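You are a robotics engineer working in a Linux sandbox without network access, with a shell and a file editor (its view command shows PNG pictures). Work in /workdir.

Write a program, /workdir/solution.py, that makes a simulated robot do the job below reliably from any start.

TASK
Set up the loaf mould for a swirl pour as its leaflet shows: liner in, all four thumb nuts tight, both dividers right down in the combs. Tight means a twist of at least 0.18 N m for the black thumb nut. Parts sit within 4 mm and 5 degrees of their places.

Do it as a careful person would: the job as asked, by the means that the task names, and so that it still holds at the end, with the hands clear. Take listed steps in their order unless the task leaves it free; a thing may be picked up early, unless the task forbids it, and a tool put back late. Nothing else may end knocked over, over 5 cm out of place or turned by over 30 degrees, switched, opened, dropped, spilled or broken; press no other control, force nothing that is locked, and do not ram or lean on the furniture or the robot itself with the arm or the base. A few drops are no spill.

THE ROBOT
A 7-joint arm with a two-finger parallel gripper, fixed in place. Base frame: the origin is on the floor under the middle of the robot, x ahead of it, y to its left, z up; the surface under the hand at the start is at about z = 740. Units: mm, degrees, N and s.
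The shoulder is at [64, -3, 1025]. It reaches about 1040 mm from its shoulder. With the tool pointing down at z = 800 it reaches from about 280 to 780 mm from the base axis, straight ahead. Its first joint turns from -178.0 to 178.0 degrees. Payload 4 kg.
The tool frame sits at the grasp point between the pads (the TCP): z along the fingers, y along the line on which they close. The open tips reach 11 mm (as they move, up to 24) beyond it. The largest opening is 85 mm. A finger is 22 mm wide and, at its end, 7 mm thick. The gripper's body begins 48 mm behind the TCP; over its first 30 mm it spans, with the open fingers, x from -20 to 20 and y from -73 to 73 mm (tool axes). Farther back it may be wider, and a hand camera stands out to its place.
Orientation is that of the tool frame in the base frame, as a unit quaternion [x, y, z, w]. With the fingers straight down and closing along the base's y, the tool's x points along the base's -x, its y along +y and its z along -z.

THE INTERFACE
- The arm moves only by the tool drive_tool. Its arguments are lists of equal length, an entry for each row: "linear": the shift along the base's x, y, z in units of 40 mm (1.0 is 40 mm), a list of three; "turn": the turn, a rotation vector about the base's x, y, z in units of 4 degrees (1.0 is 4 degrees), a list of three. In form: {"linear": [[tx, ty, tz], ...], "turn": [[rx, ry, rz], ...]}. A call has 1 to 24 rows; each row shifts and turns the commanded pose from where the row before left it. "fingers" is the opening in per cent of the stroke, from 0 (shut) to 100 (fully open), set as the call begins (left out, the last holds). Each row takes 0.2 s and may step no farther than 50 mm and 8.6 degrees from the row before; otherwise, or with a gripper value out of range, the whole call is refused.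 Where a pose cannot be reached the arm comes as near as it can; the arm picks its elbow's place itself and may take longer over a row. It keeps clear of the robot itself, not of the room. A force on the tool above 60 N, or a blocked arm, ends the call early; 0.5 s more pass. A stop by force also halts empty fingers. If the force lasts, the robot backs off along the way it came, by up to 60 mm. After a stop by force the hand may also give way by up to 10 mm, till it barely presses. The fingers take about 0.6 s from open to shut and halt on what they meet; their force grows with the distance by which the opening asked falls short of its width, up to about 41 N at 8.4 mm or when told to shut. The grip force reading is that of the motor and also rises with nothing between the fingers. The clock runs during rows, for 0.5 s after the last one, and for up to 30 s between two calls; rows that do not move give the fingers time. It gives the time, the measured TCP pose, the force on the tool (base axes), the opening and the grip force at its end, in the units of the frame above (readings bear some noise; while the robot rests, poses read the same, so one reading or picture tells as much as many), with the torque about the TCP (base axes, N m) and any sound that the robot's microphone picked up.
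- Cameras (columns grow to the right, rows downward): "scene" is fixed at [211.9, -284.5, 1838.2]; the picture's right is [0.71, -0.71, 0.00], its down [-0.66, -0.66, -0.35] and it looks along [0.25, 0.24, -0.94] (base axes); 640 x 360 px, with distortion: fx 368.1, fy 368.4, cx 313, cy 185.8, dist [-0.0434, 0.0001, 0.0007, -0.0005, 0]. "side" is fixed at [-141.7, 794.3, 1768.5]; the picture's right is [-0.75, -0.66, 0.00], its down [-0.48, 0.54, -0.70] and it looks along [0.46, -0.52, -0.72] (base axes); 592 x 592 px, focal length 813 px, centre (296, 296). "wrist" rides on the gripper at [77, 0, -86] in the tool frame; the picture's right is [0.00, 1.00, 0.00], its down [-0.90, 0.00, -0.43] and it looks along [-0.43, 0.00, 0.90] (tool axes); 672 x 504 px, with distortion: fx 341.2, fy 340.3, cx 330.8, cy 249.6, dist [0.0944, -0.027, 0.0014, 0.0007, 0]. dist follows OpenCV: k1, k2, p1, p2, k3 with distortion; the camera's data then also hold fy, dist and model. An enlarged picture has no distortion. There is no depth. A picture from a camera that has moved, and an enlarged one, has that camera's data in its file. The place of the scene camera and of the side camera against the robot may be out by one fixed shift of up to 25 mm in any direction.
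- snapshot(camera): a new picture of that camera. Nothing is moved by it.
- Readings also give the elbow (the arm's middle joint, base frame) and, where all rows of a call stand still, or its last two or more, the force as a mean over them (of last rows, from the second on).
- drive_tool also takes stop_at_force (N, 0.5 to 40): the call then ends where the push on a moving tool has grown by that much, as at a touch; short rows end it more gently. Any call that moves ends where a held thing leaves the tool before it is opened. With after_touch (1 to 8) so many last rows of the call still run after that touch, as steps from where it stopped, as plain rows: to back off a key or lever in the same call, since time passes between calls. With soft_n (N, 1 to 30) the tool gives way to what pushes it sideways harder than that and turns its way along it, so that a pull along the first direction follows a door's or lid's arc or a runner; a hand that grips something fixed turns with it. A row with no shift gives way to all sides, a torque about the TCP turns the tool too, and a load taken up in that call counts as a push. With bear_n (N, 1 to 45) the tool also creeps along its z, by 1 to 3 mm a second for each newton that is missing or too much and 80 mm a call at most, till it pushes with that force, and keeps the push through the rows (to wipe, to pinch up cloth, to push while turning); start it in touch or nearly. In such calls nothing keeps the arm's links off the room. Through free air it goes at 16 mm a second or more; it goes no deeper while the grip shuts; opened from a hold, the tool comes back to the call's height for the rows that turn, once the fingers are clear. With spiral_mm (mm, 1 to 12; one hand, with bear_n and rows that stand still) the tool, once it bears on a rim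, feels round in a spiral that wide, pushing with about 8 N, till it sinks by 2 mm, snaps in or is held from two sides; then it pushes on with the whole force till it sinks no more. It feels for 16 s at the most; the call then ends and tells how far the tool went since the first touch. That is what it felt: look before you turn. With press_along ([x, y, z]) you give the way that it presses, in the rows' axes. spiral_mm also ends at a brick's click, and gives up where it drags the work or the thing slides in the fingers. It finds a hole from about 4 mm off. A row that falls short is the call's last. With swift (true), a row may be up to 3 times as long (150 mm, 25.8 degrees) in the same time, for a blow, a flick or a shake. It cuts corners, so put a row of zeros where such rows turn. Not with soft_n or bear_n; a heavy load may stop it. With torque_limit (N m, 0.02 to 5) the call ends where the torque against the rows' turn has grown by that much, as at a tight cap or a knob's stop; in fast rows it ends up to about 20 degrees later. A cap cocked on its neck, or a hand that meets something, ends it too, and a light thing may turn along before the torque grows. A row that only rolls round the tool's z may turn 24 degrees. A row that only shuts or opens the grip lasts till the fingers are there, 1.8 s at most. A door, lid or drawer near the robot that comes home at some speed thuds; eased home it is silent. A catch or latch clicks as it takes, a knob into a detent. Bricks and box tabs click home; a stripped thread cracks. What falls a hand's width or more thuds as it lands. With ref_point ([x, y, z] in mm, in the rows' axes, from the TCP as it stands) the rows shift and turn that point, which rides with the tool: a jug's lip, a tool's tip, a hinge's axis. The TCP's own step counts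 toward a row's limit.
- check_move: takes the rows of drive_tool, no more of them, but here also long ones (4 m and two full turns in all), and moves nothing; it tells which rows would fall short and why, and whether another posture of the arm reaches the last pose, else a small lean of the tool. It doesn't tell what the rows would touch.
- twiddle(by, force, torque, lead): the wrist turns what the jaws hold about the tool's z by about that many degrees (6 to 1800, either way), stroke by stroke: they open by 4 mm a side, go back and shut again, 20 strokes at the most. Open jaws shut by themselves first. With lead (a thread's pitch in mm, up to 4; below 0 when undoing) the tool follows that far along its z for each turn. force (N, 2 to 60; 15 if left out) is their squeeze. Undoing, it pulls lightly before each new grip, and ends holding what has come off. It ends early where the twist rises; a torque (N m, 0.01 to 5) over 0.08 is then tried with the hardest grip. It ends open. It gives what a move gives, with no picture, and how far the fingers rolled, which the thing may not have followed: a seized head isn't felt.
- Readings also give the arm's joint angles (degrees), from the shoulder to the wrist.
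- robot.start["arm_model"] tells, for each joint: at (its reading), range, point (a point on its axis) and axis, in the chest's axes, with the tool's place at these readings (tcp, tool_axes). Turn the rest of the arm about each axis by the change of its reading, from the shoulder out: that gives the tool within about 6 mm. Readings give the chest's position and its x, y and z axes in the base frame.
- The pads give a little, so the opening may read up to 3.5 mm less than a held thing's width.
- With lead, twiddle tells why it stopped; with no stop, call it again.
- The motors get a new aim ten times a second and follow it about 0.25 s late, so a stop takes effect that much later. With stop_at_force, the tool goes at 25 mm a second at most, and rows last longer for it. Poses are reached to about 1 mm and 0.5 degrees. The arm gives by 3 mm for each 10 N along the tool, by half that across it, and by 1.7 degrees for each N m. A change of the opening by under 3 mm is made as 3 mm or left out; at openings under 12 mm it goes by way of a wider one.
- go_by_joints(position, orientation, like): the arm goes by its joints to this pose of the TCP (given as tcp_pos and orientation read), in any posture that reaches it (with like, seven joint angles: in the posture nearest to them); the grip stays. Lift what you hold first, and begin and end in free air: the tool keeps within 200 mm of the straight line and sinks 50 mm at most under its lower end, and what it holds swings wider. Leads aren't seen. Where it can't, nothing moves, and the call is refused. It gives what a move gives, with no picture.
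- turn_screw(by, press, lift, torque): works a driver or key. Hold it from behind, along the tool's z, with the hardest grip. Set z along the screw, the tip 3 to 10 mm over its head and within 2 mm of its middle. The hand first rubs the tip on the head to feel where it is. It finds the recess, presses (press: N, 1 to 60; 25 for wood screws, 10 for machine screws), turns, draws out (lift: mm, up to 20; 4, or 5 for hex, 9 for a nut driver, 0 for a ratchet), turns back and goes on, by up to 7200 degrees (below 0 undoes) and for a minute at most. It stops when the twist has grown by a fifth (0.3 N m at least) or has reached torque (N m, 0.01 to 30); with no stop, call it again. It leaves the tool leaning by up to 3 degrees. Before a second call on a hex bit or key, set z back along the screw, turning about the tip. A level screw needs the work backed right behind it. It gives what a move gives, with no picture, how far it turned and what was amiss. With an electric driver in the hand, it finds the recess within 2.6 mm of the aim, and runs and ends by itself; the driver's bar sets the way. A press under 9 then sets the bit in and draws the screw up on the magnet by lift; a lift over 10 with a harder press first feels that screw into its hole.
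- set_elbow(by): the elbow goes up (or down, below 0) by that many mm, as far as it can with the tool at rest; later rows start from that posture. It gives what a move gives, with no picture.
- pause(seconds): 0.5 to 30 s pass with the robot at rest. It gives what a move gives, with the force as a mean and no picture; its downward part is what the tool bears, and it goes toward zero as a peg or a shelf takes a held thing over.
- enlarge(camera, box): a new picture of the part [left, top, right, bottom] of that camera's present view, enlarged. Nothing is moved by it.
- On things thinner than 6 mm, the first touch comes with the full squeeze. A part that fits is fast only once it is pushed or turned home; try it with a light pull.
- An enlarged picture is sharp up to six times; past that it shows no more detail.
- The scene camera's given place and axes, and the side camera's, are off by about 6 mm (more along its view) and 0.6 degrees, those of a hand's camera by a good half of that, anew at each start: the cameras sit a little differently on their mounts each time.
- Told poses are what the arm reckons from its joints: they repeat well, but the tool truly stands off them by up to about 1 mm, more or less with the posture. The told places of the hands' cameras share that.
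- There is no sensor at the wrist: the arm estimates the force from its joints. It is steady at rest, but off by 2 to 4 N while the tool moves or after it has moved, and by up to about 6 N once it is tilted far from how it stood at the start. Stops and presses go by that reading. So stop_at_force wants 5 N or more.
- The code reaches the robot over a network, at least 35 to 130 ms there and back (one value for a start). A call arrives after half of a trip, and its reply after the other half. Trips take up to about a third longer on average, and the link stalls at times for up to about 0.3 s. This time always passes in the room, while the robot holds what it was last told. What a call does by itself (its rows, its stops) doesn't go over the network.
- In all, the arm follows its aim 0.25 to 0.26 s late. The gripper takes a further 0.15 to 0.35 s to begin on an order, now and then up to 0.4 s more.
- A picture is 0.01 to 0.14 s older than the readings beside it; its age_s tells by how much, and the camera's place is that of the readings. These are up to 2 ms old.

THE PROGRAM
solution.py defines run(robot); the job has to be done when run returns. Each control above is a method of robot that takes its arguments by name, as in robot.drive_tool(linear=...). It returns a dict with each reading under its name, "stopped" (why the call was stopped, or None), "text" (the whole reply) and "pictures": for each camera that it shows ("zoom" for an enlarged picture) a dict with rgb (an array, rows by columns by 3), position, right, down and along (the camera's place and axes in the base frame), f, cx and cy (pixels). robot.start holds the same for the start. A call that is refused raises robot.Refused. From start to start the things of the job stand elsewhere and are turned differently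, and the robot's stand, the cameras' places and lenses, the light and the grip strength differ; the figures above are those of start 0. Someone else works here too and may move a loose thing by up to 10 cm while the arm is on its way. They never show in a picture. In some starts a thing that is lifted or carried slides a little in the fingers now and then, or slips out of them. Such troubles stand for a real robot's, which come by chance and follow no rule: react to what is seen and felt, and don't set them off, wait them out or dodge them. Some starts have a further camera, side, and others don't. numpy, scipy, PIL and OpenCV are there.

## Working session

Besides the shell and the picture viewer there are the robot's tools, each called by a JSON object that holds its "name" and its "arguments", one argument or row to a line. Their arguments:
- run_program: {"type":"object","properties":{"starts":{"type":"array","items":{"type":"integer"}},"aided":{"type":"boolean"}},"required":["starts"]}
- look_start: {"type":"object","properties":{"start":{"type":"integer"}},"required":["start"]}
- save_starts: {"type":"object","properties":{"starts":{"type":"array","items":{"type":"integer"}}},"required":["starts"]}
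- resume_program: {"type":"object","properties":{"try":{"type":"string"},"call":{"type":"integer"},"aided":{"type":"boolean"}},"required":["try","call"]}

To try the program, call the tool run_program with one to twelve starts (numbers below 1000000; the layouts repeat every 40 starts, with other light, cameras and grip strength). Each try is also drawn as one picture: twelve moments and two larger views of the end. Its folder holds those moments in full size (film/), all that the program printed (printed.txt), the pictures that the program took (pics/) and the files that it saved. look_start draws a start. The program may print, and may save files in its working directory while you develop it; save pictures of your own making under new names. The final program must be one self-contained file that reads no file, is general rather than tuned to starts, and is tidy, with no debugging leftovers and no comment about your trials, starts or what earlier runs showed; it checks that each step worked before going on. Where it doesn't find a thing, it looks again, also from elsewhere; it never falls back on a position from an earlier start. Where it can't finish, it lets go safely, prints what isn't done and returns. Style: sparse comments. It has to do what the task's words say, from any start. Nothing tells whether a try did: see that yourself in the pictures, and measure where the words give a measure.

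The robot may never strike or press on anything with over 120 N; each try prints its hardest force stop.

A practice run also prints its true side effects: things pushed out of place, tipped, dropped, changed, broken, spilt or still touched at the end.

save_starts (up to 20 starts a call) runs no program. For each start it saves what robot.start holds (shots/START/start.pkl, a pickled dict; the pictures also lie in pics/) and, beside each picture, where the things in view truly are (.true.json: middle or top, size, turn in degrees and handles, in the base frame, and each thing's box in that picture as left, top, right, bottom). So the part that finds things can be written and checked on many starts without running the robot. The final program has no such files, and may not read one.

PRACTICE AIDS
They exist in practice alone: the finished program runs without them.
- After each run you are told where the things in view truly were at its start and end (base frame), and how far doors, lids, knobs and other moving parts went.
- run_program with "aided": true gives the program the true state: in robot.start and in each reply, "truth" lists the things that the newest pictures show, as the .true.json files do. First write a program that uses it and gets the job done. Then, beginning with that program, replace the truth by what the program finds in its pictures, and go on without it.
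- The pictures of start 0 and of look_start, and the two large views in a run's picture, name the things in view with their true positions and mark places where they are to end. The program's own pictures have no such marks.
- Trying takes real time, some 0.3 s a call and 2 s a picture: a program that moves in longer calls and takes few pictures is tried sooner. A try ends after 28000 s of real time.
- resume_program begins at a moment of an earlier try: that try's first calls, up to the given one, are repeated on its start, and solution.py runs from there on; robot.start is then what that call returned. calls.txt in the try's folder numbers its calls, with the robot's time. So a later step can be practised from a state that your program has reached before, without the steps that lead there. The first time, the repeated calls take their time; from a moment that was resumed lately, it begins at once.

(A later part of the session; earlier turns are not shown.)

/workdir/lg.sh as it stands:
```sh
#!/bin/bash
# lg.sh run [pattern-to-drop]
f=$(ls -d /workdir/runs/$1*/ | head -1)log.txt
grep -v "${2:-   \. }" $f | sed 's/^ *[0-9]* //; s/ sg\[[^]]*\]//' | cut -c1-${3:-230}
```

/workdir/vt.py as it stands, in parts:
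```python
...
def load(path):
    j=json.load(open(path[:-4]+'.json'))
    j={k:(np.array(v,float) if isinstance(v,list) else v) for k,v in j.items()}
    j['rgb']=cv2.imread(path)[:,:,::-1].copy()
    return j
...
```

View /workdir/v/a.jpg

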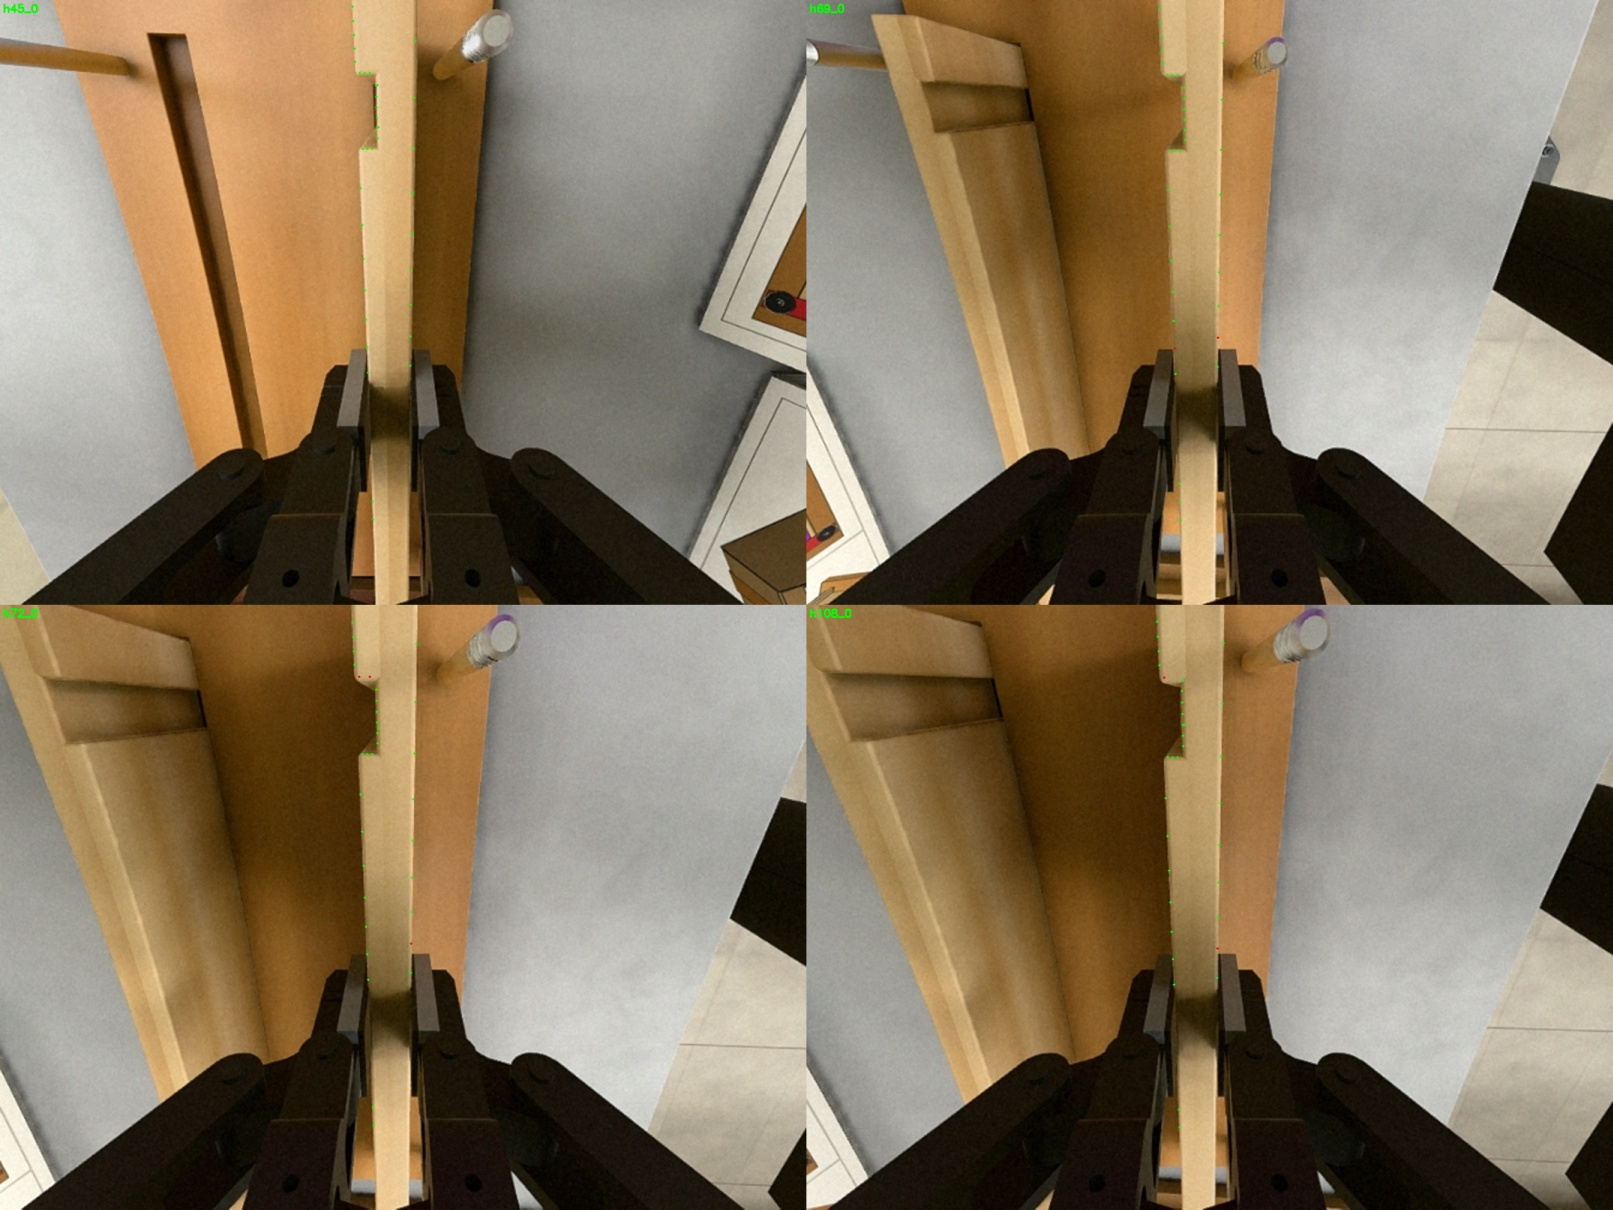

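```bash
cd /workdir && ./lg.sh 026_start25 NOTHING 260 | sed -n '/#200/,/#210/p'; echo; ./lg.sh 026_start3 NOTHING 250 | grep -A14 'plan \[45' | head -30; echo; ./lg.sh 026_start21 NOTHING 250 | sed -n '/#279/,/#311/p'
```

```text
#200 hover comb [605.17 -446.57 763.28 y-0.55 t0.33] sh0.97/0.96/180
#201    . drive 2 [  1.26   1.1  -48.95] {'fingers': 77.64705882352942} t 291.6 p 604.8 -460.6 795.4 F -1.6 -1.4 0.4 M 0.11 -0.19 0.11 g 66.1 0.0 j -43 64 0 46 -8 63 46
#202    . drive 1 [  0.26  -0.2  -20.95] {'stop_at_force': 10} t 293.0 p 605.1 -461.4 774.4 F -2.1 -0.1 1.1 M -0.11 -0.29 0.2 g 66.1 0.1 j -44 66 0 46 -8 61 46
#203    . drive 1 [0 0 0] {'fingers': 0.0} t 294.7 p 605.0 -461.4 774.6 F -3.1 -1.7 -0.3 M 0.12 -0.44 0.14 g 50.8 25.0 j -43 66 0 46 -8 61 46
#204    . drive 4 [ 0.  0. 30.] {} t 296.0 p 605.0 -461.7 804.7 F -1.5 -1.2 -1.3 M 0.14 -0.22 -0.1 g 50.8 25.0 j -43 64 0 45 -7 64 45
#204 SAVE held6 204
#205    . drive 16 [-93.3  461.03 111.33] {} t 297.4 p 602.4 -446.4 910.8 F -3.0 -1.2 0.0 M 0.15 -0.42 -0.03 g 40.2 0.0 j -43 56 0 42 -7 75 43 stopped in row 4: the held thing left the tool; the commande
#207 size comb grip [ -2.73  14.55 -10.81][-0.2   9.95  0.05] 0.11/0.06/84 base [513.00 -121.88 758.34 y90.36 t0.01] sh0.72/0.67/64
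#208    . drive 24 [-69.35 344.66 -18.63] {} t 304.2 p 532.6 -100.6 891.8 F -1.0 -2.1 1.1 M 0.27 -0.2 0.06 g 0.0 14.1 j -14 27 0 103 -4 40 17
#209    . drive 7 [-19.68  99.48  -5.26] {} t 306.2 p 513.1 -0.9 885.9 F -2.8 -0.6 0.4 M 0.17 -0.5 0.03 g 0.0 13.7 j 0 24 1 109 -1 37 2
#211 size comb grip [ -4.21  14.57 -10.54][-0.21  9.94  0.09] 0.14/0.14/81 base [512.60 -122.26 758.72 y90.44 t0.03] sh0.75/0.78/143
#211 REL [-0.53  0.41 32.74][ 0.23  0.37 -0.19]
#212    . drive 1 [ 0.51 -0.35 -0.66] {} t 308.2 p 513.7 -1.9 885.9 F -1.1 -3.7 0.0 M 0.58 -0.18 0.09 g 0.0 14.0 j 0 24 1 110 -1 36 2
#213    . drive 9 [  0.12   0.45 -34.86] {'stop_at_force': 8} t 310.7 p 513.1 -1.1 857.8 F -0.3 -1.8 1.4 M 0.22 -0.09 0.25 g 0.0 15.5 j 0 27 1 111 -1 32 2 stopped in row 9: the force on the tool changed by as much a
#213 height 4.711648131654968
#214    . drive 20 [0. 0. 0.] {'bear_n': 18, 'press_along': [0, 0, -1]} t 315.2 p 514.0 -1.2 857.4 F -4.4 -1.9 18.2 M 0.24 0.14 0.22 g 0.0 15.3 j 0 27 1 111 -1 32 2
#214 height push 4.301574549852646
#215    . drive 3 [ 0.   0.  43.7] {} t 316.4 p 513.2 -1.1 892.6 F -1.7 -0.2 -0.5 M -0.01 -0.38 -0.06 g 0.0 13.9 j 0 24 1 109 -1 38 2
#217 size comb grip [ -4.45  14.48 -10.5 ][-0.21  9.94  0.01] 0.10/0.07/79 base [513.00 -122.27 758.52 y90.34 t0.03] sh0.65/0.75/153
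#218    . drive 1 [ 1.37 -0.07 -5.68] {} t 318.5 p 515.1 -1.6 887.0 F -2.3 -0.2 -0.5 M 0.05 -0.48 0.14 g 0.0 14.5 j 0 24 0 109 -2 37 3
#220 size comb grip [ -5.18  14.64 -10.3 ][-0.22  9.8   0.18] 0.13/0.12/78 base [513.00 -122.17 758.45 y90.25 t0.03] sh0.64/0.74/144
#220 REL [-0.6  -0.44 34.66][0.27 0.04 0.43]
#221    . drive 1 [ 0.48  0.46 -2.59] {} t 320.6 p 515.6 -1.3 884.2 F -1.7 -1.1 0.9 M 0.11 -0.3 0.16 g 0.0 13.1 j 0 25 1 109 -1 36 1
#222    . drive 9 [ -0.03  -0.04 -33.59] {'stop_at_force': 8} t 323.2 p 515.9 -1.5 857.9 F -1.5 -0.5 1.2 M 0.03 -0.19 0.11 g 0.0 14.2 j 0 28 0 111 -2 32 2 stopped in row 9: the force on the tool changed by as much a
#222 height 5.35096657336743
#223    . drive 20 [0. 0. 0.] {'bear_n': 18, 'press_along': [0, 0, -1]} t 327.7 p 516.8 -1.4 857.4 F -4.6 -0.7 17.9 M 0.07 0.1 0.09 g 0.0 15.2 j 0 28 0 111 -2 32 2
#223 height push 4.848821236164667
#224    . drive 3 [ 0.    0.   43.15] {} t 328.9 p 515.5 -1.1 891.4 F 0.4 -2.3 0.7 M 0.37 0.08 -0.11 g 0.0 13.8 j 0 24 1 108 -1 38 2
#226 size comb grip [ -5.4   14.54 -10.36][-0.22 10.    0.09] 0.15/0.17/78 base [513.20 -122.37 758.55 y89.95 t0.02] sh0.52/0.56/153
#227    . drive 1 [ 1.38 -0.17 -4.45] {} t 330.9 p 516.4 -0.8 886.7 F -0.4 -0.3 1.5 M 0.09 -0.11 0.01 g 0.0 14.6 j 0 25 1 109 -1 37 1
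#229 size comb grip [ -6.19  14.82 -10.11][-0.23  9.79  0.39] 0.19/0.24/78 base [513.15 -122.06 758.62 y89.91 t0.02] sh0.55/0.61/147
#229 REL [-1.05  0.45 34.19][-0.27 -0.1   0.48]
#230    . drive 1 [ 0.95 -0.54 -2.27] {} t 333.0 p 517.7 -1.5 885.0 F -2.1 -1.5 0.7 M 0.19 -0.34 0.04 g 0.0 13.8 j 0 25 1 109 -2 36 1
#231    . drive 9 [ -0.26  -0.04 -34.47] {'stop_at_force': 8} t 335.5 p 517.8 -1.8 857.7 F -1.4 -1.8 1.8 M 0.32 -0.12 0.15 g 0.0 15.0 j 0 28 1 111 -1 32 1 stopped in row 9: the force on the tool changed by as much a
#231 height 5.1219560879092825
#232    . drive 20 [0. 0. 0.] {'bear_n': 18, 'press_along': [0, 0, -1]} t 340.1 p 518.3 -1.6 857.4 F -4.9 -1.6 17.9 M 0.3 0.08 0.14 g 0.0 15.2 j 0 28 1 111 -1 31 1
#232 height push 4.78072158509768
#233    . drive 3 [ 0.    0.   43.22] {} t 341.2 p 518.0 -1.4 891.6 F -0.8 -1.5 -1.2 M 0.24 -0.18 -0.03 g 0.0 13.7 j 0 24 1 108 -1 37 1
#235 size comb grip [-7.14 14.93 -9.91][-0.23  9.72  0.53] 0.18/0.22/77 base [513.49 -122.20 758.59 y89.60 t0.00] sh0.58/0.65/156
#236    . drive 1 [ 1.44 -0.17 -4.79] {} t 343.3 p 519.5 -2.1 886.5 F 0.0 -2.7 0.0 M 0.35 -0.05 0.16 g 0.0 14.5 j 0 25 1 108 -2 38 1
#238 size comb grip [-7.44 15.   -9.83][-0.23  9.66  0.64] 0.13/0.12/77 base [513.51 -121.91 758.48 y89.63 t0.00] sh0.56/0.61/147
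#238 REL [ 0.   -0.47 34.34][0.17 0.14 0.18]
#239    . drive 1 [-0.08  0.49 -2.29] {} t 345.3 p 519.5 -1.3 884.9 F -0.9 -0.4 1.0 M 0.01 -0.15 0.08 g 0.0 13.8 j 1 25 1 108 -1 37 0
#240    . drive 9 [  0.02  -0.41 -34.29] {'stop_at_force': 8} t 347.8 p 519.3 -1.7 857.7 F -2.4 -1.2 1.3 M 0.09 -0.21 0.11 g 0.0 15.1 j 0 28 1 110 -2 33 1 stopped in row 9: the force on the tool changed by as much a
#240 height 5.157141119283239
#241    . drive 20 [0. 0. 0.] {'bear_n': 18, 'press_along': [0, 0, -1]} t 352.4 p 519.6 -1.5 857.3 F -7.0 -1.4 17.7 M 0.1 0.01 0.12 g 0.0 14.9 j 0 28 1 110 -2 33 1
#241 height push 4.745297737696603
#242    . drive 3 [ 0.    0.   43.25] {} t 353.5 p 519.2 -1.6 890.9 F -3.1 -1.7 0.3 M 0.23 -0.37 -0.1 g 0.0 14.2 j 0 25 1 108 -1 38 0
#244 size comb grip [-7.25 15.17 -9.78][-0.23  9.48  0.84] 0.13/0.14/77 base [513.29 -121.96 758.73 y89.62 t0.01] sh0.58/0.60/154
#245    . drive 1 [ 0.35 -0.58 -4.36] {} t 355.6 p 519.3 -2.3 886.4 F -1.1 -1.4 1.0 M 0.16 -0.07 0.11 g 0.0 13.8 j 0 25 1 108 -1 38 0
#247 size comb grip [-7.36 15.29 -9.72][-0.23  9.4   1.  ] 0.12/0.09/77 base [513.39 -122.19 758.56 y89.65 t0.01] sh0.54/0.60/147
#247 REL [-0.18 -0.16 34.37][ 0.12 -0.15  0.01]
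#248    . drive 1 [ 0.21  0.18 -2.35] {} t 357.6 p 519.7 -2.3 884.4 F -2.1 -0.6 0.7 M 0.05 -0.26 0.12 g 0.0 13.7 j 0 25 1 108 -1 37 0
#249    . drive 9 [ -0.19   0.28 -33.95] {'stop_at_force': 8} t 360.1 p 519.2 -1.8 857.6 F -2.3 -2.6 1.3 M 0.33 -0.2 0.19 g 0.0 14.9 j 1 28 2 110 -1 32 0 stopped in row 9: the force on the tool changed by as much a
#249 height 5.0523319976572765
#250    . drive 20 [0. 0. 0.] {'bear_n': 18, 'press_along': [0, 0, -1]} t 364.6 p 519.5 -1.7 857.2 F -7.2 -2.6 18.0 M 0.32 0.05 0.18 g 0.0 15.3 j 1 28 1 110 -1 32 0
#250 height push 4.640545486773789
#251    . drive 3 [ 0.    0.   43.36] {} t 365.8 p 519.4 -1.9 892.3 F -2.3 -1.2 -0.1 M 0.17 -0.32 0.05 g 0.0 13.9 j 1 24 2 108 -1 38 0
#251 TROUBLE the comb does not go in

#241 plan [45. 30.  1.  4.] 1.5 slant 19 [-61.  70.   0.  39. -20.  66.  26.]
#242    . go_by 0  {} t 361.6 p 486.8 -585.1 909.6 F 0.5 -0.7 1.5 M 0.26 0.17 0.14 g 84.7 0.0 j -62 63 -2 29 -17 83 21
#243    . drive 3 [  -0.53   -0.   -107.45] {} t 362.8 p 486.3 -585.4 804.8 F 0.1 -1.5 0.7 M 0.13 0.25 0.19 g 85.3 0.1 j -62 67 -2 39 -17 69 25
#244    . drive 1 [0 0 0] {'fingers': 57.64705882352941} t 364.0 p 486.3 -584.3 802.6 F 0.1 -0.6 0.2 M 0.13 0.08 0.06 g 49.0 0.0 j -62 68 -2 39 -17 69 25
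#246 hover [-0.41  0.09  0.18][-0.04  0.   -1.9 ] [501.13 -580.10 756.34 y-84.69 t23.87] sh0.75/0.67/36
#247    . drive 1 [  4.87   0.67 -14.98] {'fingers': 43.529411764705884} t 366.7 p 490.7 -584.1 787.4 F 0.3 -0.1 -0.2 M 0.13 0.31 -0.04 g 36.7 0.0 j -62 68 -3 40 -17 66 26
#248    . drive 1 [  5.23   1.5  -13.96] {'stop_at_force': 10} t 367.9 p 496.6 -582.1 773.0 F 1.2 -1.6 1.7 M 0.43 0.21 0.05 g 36.7 0.0 j -62 70 -3 40 -17 65 26
#249    . drive 1 [0 0 0] {'fingers': 0.0} t 369.1 p 496.1 -582.7 773.8 F 1.0 -0.3 1.1 M 0.26 0.19 0.12 g 25.8 25.8 j -61 70 -2 39 -17 66 25
#250    . drive 1 [0 0 0] {'fingers': 43.529411764705884} t 370.3 p 496.0 -582.7 773.7 F 1.1 -0.5 0.8 M 0.26 0.23 0.12 g 37.1 0.1 j -61 70 -2 39 -17 66 25
#251    . drive 3 [-7.83 -1.71 23.68] {} t 371.5 p 488.1 -584.4 797.5 F 1.2 -0.2 -1.4 M 0.08 0.19 0.06 g 37.1 0.0 j -62 68 -2 39 -17 68 25
#252    . drive 3 [  0.     0.   112.39] {} t 372.7 p 488.4 -583.9 909.5 F 0.9 -0.3 0.0 M 0.13 0.29 -0.11 g 37.1 0.1 j -62 63 -2 29 -16 82 21
#253    . go_by 0  {} t 375.5 p 502.6 -585.5 911.6 F 1.3 -1.0 1.0 M 0.26 0.41 0.06 g 37.1 0.1 j -54 48 1 64 -7 43 14
#256    . go_by 0  {} t 378.8 p 644.6 -444.2 912.3 F 0.9 -2.2 0.2 M 0.32 0.2 0.11 g 37.1 0.1 j -36 48 0 64 6 43 -13
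#258 nut [593.64 -536.67 765.87 y-5.52 t0.28] sh1.00/1.00/92
#258 plan [315.  15.   5.   0.] 1.5 slant 15 [-45.  65.   0.  48.   2.  52.  -7.]

#279 held [-0.21  0.19 -0.37][-0.21  0.24  1.94] [383.15 -511.96 770.12 y-66.42 t179.80] sh0.96/0.97/54
#279 lay slant 65 tilt 93 [-75.71  68.58   0.    82.73 -56.14  79.51 153.91]
#280    . drive 4 [-10.06  12.42 153.36] {} t 421.9 p 378.2 -501.3 948.6 F 0.7 1.2 2.1 M -0.15 -0.11 0.14 g 28.0 38.4 j -50 62 3 25 12 110 39
#281    . go_by 0  {} t 430.3 p 409.2 -345.3 949.3 F 1.9 -0.5 0.9 M 0.07 0.15 0.16 g 28.0 37.8 j -77 49 -2 85 -54 88 139
#282    . drive 5 [   0.12   -0.62 -165.34] {} t 432.0 p 409.1 -345.9 783.7 F 0.3 -1.2 0.8 M 0.07 0.03 0.02 g 28.0 37.7 j -77 67 -1 84 -55 79 153
#283    . drive 3 [  0.22  -0.02 -11.74] {'stop_at_force': 10} t 433.2 p 408.9 -345.8 772.8 F -0.5 -0.2 1.2 M 0.04 -0.03 0.03 g 28.0 37.3 j -77 69 -2 83 -55 79 153
#284    . drive 1 [0 0 0] {'fingers': 43.529411764705884} t 434.4 p 408.8 -345.8 772.9 F -0.4 -0.3 1.3 M 0.05 -0.03 0.03 g 36.8 0.1 j -77 69 -2 83 -55 79 153
#285    . drive 3 [-17.38 -14.59  10.49] {} t 435.7 p 391.4 -361.1 783.3 F 0.9 -1.2 -1.6 M 0.25 -0.31 0.17 g 36.8 0.1 j -78 68 -1 81 -54 82 152
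#286    . drive 5 [  0.     0.   166.86] {} t 437.4 p 391.6 -360.5 950.7 F 0.1 -0.5 -0.4 M 0.17 -0.12 -0.03 g 36.8 0.0 j -79 50 -1 83 -53 91 139
#287    . go_by 0  {} t 443.7 p 333.4 -384.1 949.9 F 0.4 -0.2 1.8 M 0.26 0.17 -0.14 g 36.8 0.0 j -59 14 1 116 -18 26 32
#288    . drive 1 [  0.7   -0.24 -27.32] {} t 444.5 p 334.1 -384.5 923.0 F 1.5 0.7 2.7 M 0.13 0.3 -0.18 g 36.8 0.0 j -59 17 0 119 -19 20 33
#291    . go_by 0  {} t 449.8 p 468.0 -236.1 922.9 F 1.4 -0.6 2.5 M 0.23 0.3 -0.2 g 36.8 0.1 j -24 17 2 119 19 21 -33
#293 nut [411.86 -341.00 783.01 y-137.05 t10.86] sh0.36/0.34/94
#294    . go_by 0  {} t 457.9 p 559.7 -360.2 1089.8 F -0.5 0.3 -0.1 M 0.04 -0.05 -0.14 g 36.8 0.2 j -44 30 0 62 -15 72 46
#297    . go_by 0  {} t 461.0 p 379.4 -419.7 1090.5 F 1.2 -0.3 1.3 M 0.21 0.26 -0.1 g 36.8 0.1 j -62 23 1 72 -17 77 65
#300    . go_by 0  {} t 464.0 p 419.7 -359.5 1089.7 F -0.1 0.8 0.4 M -0.24 -0.02 -0.05 g 36.8 0.0 j -45 28 1 62 -1 90 46
#303    . go_by 0  {} t 466.9 p 490.2 -439.8 1089.0 F 1.3 0.3 1.5 M 0.05 0.21 -0.11 g 36.8 0.1 j -56 32 0 60 -20 75 58
#305 board [465.00 -351.61 751.33 y3.01 t0.10] sh0.98/0.99/361
#305 spots [ 510. -438.  757.] [ 444. -478.  757.] [ 592. -490.  757.] [ 410. -350.  757.] [-0.69 -0.69 -0.53 -0.49]
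#306    . go_by 0  {} t 471.8 p 417.4 -487.4 911.4 F 2.1 -2.8 1.3 M 0.64 0.28 -0.06 g 36.8 0.1 j -56 32 0 95 -12 29 21
#309    . go_by 0  {} t 475.9 p 556.7 -343.6 911.8 F -0.1 -1.3 0.7 M 0.23 0.05 -0.02 g 36.8 0.0 j -32 32 0 95 11 28 -21
#311 nut [508.50 -435.39 766.35 y3.63 t0.21] sh1.00/1.00/92
```

```bash
cd /workdir && python3 -c "
import json
t=json.load(open('shots/0/pics/000_side.true.json'))
print(t.keys())
for x in t['things']: print({k:v for k,v in x.items() if k!='box'})
" | cut -c1-260; grep -h ' size ' runs/026_start*/log.txt | awk '{$1="";print}' | sed 's/ base.*//' | awk 'NR%2==0' | cut -c1-110 | head -60
```

```text
dict_keys(['time_s', 'things'])
{'name': 'grooved mould base', 'centre': [476.0, -32.0, 798.0], 'size': [330.0, 150.0, 117.0], 'yaw': -95.0, 'tilt': 0, 'foot_top_z': [740.0, 857.0]}
{'name': 'purple mould liner', 'centre': [452.0, -275.0, 787.0], 'size': [77.0, 245.0, 73.0], 'yaw': -90.0, 'tilt': 0, 'foot_top_z': [751.0, 824.0]}
{'name': 'long mould wall', 'centre': [419.0, 380.0, 789.0], 'size': [290.0, 12.0, 77.0], 'yaw': 1.0, 'tilt': 0, 'foot_top_z': [751.0, 828.0]}
{'name': 'short mould wall', 'centre': [356.0, 186.0, 785.0], 'size': [12.0, 74.0, 69.0], 'yaw': -89.0, 'tilt': 0, 'foot_top_z': [751.0, 820.0]}
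{'name': 'red comb clamp', 'centre': [369.0, -373.0, 758.0], 'size': [51.0, 144.0, 14.0], 'yaw': -90.0, 'tilt': 0, 'foot_top_z': [751.0, 765.0]}
{'name': 'swirl divider', 'centre': [420.0, 284.0, 801.0], 'size': [223.0, 3.0, 100.0], 'yaw': 1.0, 'tilt': 2, 'foot_top_z': [751.0, 851.0]}
{'name': 'long mould wall', 'centre': [419.0, 330.0, 789.0], 'size': [290.0, 12.0, 77.0], 'yaw': 1.0, 'tilt': 0, 'foot_top_z': [751.0, 828.0]}
{'name': 'short mould wall', 'centre': [486.0, 188.0, 785.0], 'size': [12.0, 74.0, 69.0], 'yaw': -89.0, 'tilt': 0, 'foot_top_z': [751.0, 820.0]}
{'name': 'red comb clamp', 'centre': [535.0, -373.0, 758.0], 'size': [51.0, 144.0, 14.0], 'yaw': -90.0, 'tilt': 0, 'foot_top_z': [751.0, 765.0]}
{'name': 'swirl divider', 'centre': [420.0, 239.0, 801.0], 'size': [223.0, 3.0, 100.0], 'yaw': 1.0, 'tilt': 2, 'foot_top_z': [751.0, 851.0]}
{'name': 'black thumb nut', 'centre': [364.0, -438.0, 758.0], 'size': [28.0, 28.0, 15.0], 'yaw': -76.0, 'tilt': 0, 'foot_top_z': [751.0, 766.0]}
{'name': 'black thumb nut', 'centre': [417.0, -447.0, 758.0], 'size': [28.0, 28.0, 15.0], 'yaw': 0.0, 'tilt': 0, 'foot_top_z': [751.0, 766.0]}
{'name': 'black thumb nut', 'centre': [499.0, -483.0, 752.0], 'size': [28.0, 28.0, 15.0], 'yaw': 162.0, 'tilt': 60, 'foot_top_z': [733.0, 772.0]}
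{'name': 'black thumb nut', 'centre': [558.0, -487.0, 750.0], 'size': [28.0, 28.0, 15.0], 'yaw': -63.0, 'tilt': 33, 'foot_top_z': [735.0, 765.0]}
{'name': 'slotted parts board', 'centre': [420.0, 282.0, 753.0], 'size': [250.0, 320.0, 27.0], 'yaw': -89.0, 'tilt': 0, 'foot_top_z': [740.0, 767.0]}
 #45 size long wall grip [-43.64 0.11 -4.33][-0. 0.48 0.11] 0.92/0.88/38
 #72 size long wall grip [-45.43 -0.01 -4.15][-0. 0.12 0.14] 0.95/0.92/39
 #99 size short wall grip [ 0.02 0.12 -3.05][ 0. -0.46 0.07] 0.86/0.85/28
 #126 size short wall grip [-0.22 -0.06 -3.92][-0. -0.47 -0.08] 0.86/0.85/28
 #152 size liner grip [-29.84 -33.67 -13.22][1.13 0.07 0.12] 0.82/0.83/76
 #180 size comb grip [ -1.26 -14.09 -9.92][ 0.09 2.44 179.79] 0.94/0.97/109
 #207 size comb grip [ 0.78 14.48 -9.58][1.8 0.3 0.05] 0.98/0.99/114
 #43 size long wall grip [-44.78 0.18 -4.23][-0. 0.02 0.18] 0.94/0.90/36
 #70 size long wall grip [-44.66 0.05 -4.18][-0. -0.04 0.08] 0.89/0.81/35
 #97 size short wall grip [ 0.18 0.28 -3.99][-0. -0.49 -0.1 ] 0.90/0.88/30
 #124 size short wall grip [-0.28 -0.03 -4.04][-0. -0.42 -0.04] 0.86/0.85/29
 #150 size liner grip [-30.01 -33.77 -13.1 ][ 1.97 -0.01 0.1 ] 0.97/0.97/61
 #178 size comb grip [ -0.74 -14.02 -9.98][ -0.17 -2.34 -179.87] 0.97/0.98/140
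 #206 size comb grip [-0.2 14.65 -9.78][ 1.44 -0.03 0.04] 0.97/0.99/142
 #215 size comb grip [-0.78 14.64 -9.21][ 1.43 -3.94 0.24] 0.97/0.99/143
 #224 size comb grip [-0.72 14.63 -9.05][ 1.56 -3.89 0.2 ] 0.94/0.97/143
 #233 size comb grip [-1.42 14.65 -8.83][ 1.25 -7.91 0.26] 0.96/0.98/150
 #43 size long wall grip [-44.92 0.27 -4.19][-0. 0.09 0.07] 1.00/1.00/34
 #70 size long wall grip [-45.05 0.13 -3.87][-0. -0.18 0.13] 0.91/0.88/34
 #97 size short wall grip [ 0.61 0.26 -4.22][ 0.1 -0. -179.94] 0.89/0.90/28
 #124 size short wall grip [ 0.04 0.14 -3.71][ -1.14 0. 179.95] 0.93/0.92/28
 #150 size liner grip [-31.5 -33.77 -13.49][2.14 0.1 0.05] 0.83/0.73/64
 #178 size comb grip [ -0.14 -14.01 -10. ][ -0.3 1.73 179.81] 0.95/0.95/143
 #187 size comb grip [ -0.13 -14.01 -9.98][ 0.17 1.61 179.8 ] 0.98/0.96/143
 #196 size comb grip [ -0.12 -14.01 -9.97][ 0.2 1.59 179.82] 0.99/0.97/143
 #205 size comb grip [ -0.13 -13.99 -9.91][ 0.18 1.53 179.8 ] 0.94/0.91/143
 #214 size comb grip [ -0.11 -14.01 -9.91][ 0.37 1.34 179.8 ] 0.97/0.95/143
 #242 size comb grip [-0.24 14.63 -9.89][1.36 0.34 0.18] 0.94/0.97/142
 #47 size long wall grip [-45.1 0.06 -4.38][-0. 0.79 0.02] 0.97/0.96/36
 #74 size long wall grip [-45.28 -0.13 -4.06][-0. -0.17 0.03] 0.87/0.75/39
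 #101 size short wall grip [ 0.47 -0.05 -4.1 ][ -0.22 -0. 179.91] 0.79/0.80/28
 #128 size short wall grip [-0.65 0.01 -4.01][ -0.54 0. 179.86] 0.64/0.65/28
 #155 size liner grip [-29.71 33.78 -13.29][ 0.28 3.34 179.91] 0.72/0.75/76
 #183 size comb grip [ -0.11 -14.3 -10.19][ 0.66 1.47 179.77] 0.95/0.98/123
 #211 size comb grip [ -4.21 14.57 -10.54][-0.21 9.94 0.09] 0.14/0.14/81
 #220 size comb grip [ -5.18 14.64 -10.3 ][-0.22 9.8 0.18] 0.13/0.12/78
 #229 size comb grip [ -6.19 14.82 -10.11][-0.23 9.79 0.39] 0.19/0.24/78
 #238 size comb grip [-7.44 15. -9.83][-0.23 9.66 0.64] 0.13/0.12/77
 #247 size comb grip [-7.36 15.29 -9.72][-0.23 9.4 1. ] 0.12/0.09/77
 #45 size long wall grip [-44.68 0.15 -4.18][ 0. 0.02 -0.05] 1.00/1.00/37
 #72 size long wall grip [-44.56 -0.06 -3.99][ 0. -0.97 -0.02] 0.86/0.74/36
 #81 size long wall grip [-44.07 0.04 -3.81][ 0. -1.86 -0.1 ] 0.92/0.88/36
 #90 size long wall grip [-44.39 0.03 -3.64][ 0. -1.95 -0.1 ] 0.89/0.75/36
 #99 size long wall grip [-44.64 0.03 -3.51][ 0. -2.13 -0.09] 0.92/0.88/36
 #108 size long wall grip [-44.81 0.05 -3.31][-0. -2.06 -0.07] 0.89/0.86/36
 #43 size long wall grip [-44.52 0.19 -4.22][0. 0.11 0.02] 0.88/0.75/33
 #70 size long wall grip [-45.32 0.02 -4.09][-0. -0.22 -0. ] 0.85/0.62/33
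 #97 size short wall grip [ 0.09 0.06 -4.27][ -0.05 -0. -179.98] 0.36/0.36/22
 #124 size short wall grip [-0.5 -0.04 -3.84][ 0.19 -0. 179.83] 0.86/0.87/29
 #151 size liner grip [-30.06 -33.86 -13.26][2.41 0.03 0.03] 0.90/0.91/63
 #179 size comb grip [ 0.02 -14.25 -10.59][ 0.57 1.78 179.97] 0.92/0.94/133
 #188 size comb grip [ -0.01 -14.23 -10.11][ 1.9 2.84 179.87] 0.97/0.98/129
 #216 size comb grip [ 0.28 14.45 -9.8 ][1.67 0.47 0.06] 0.96/0.94/128
```

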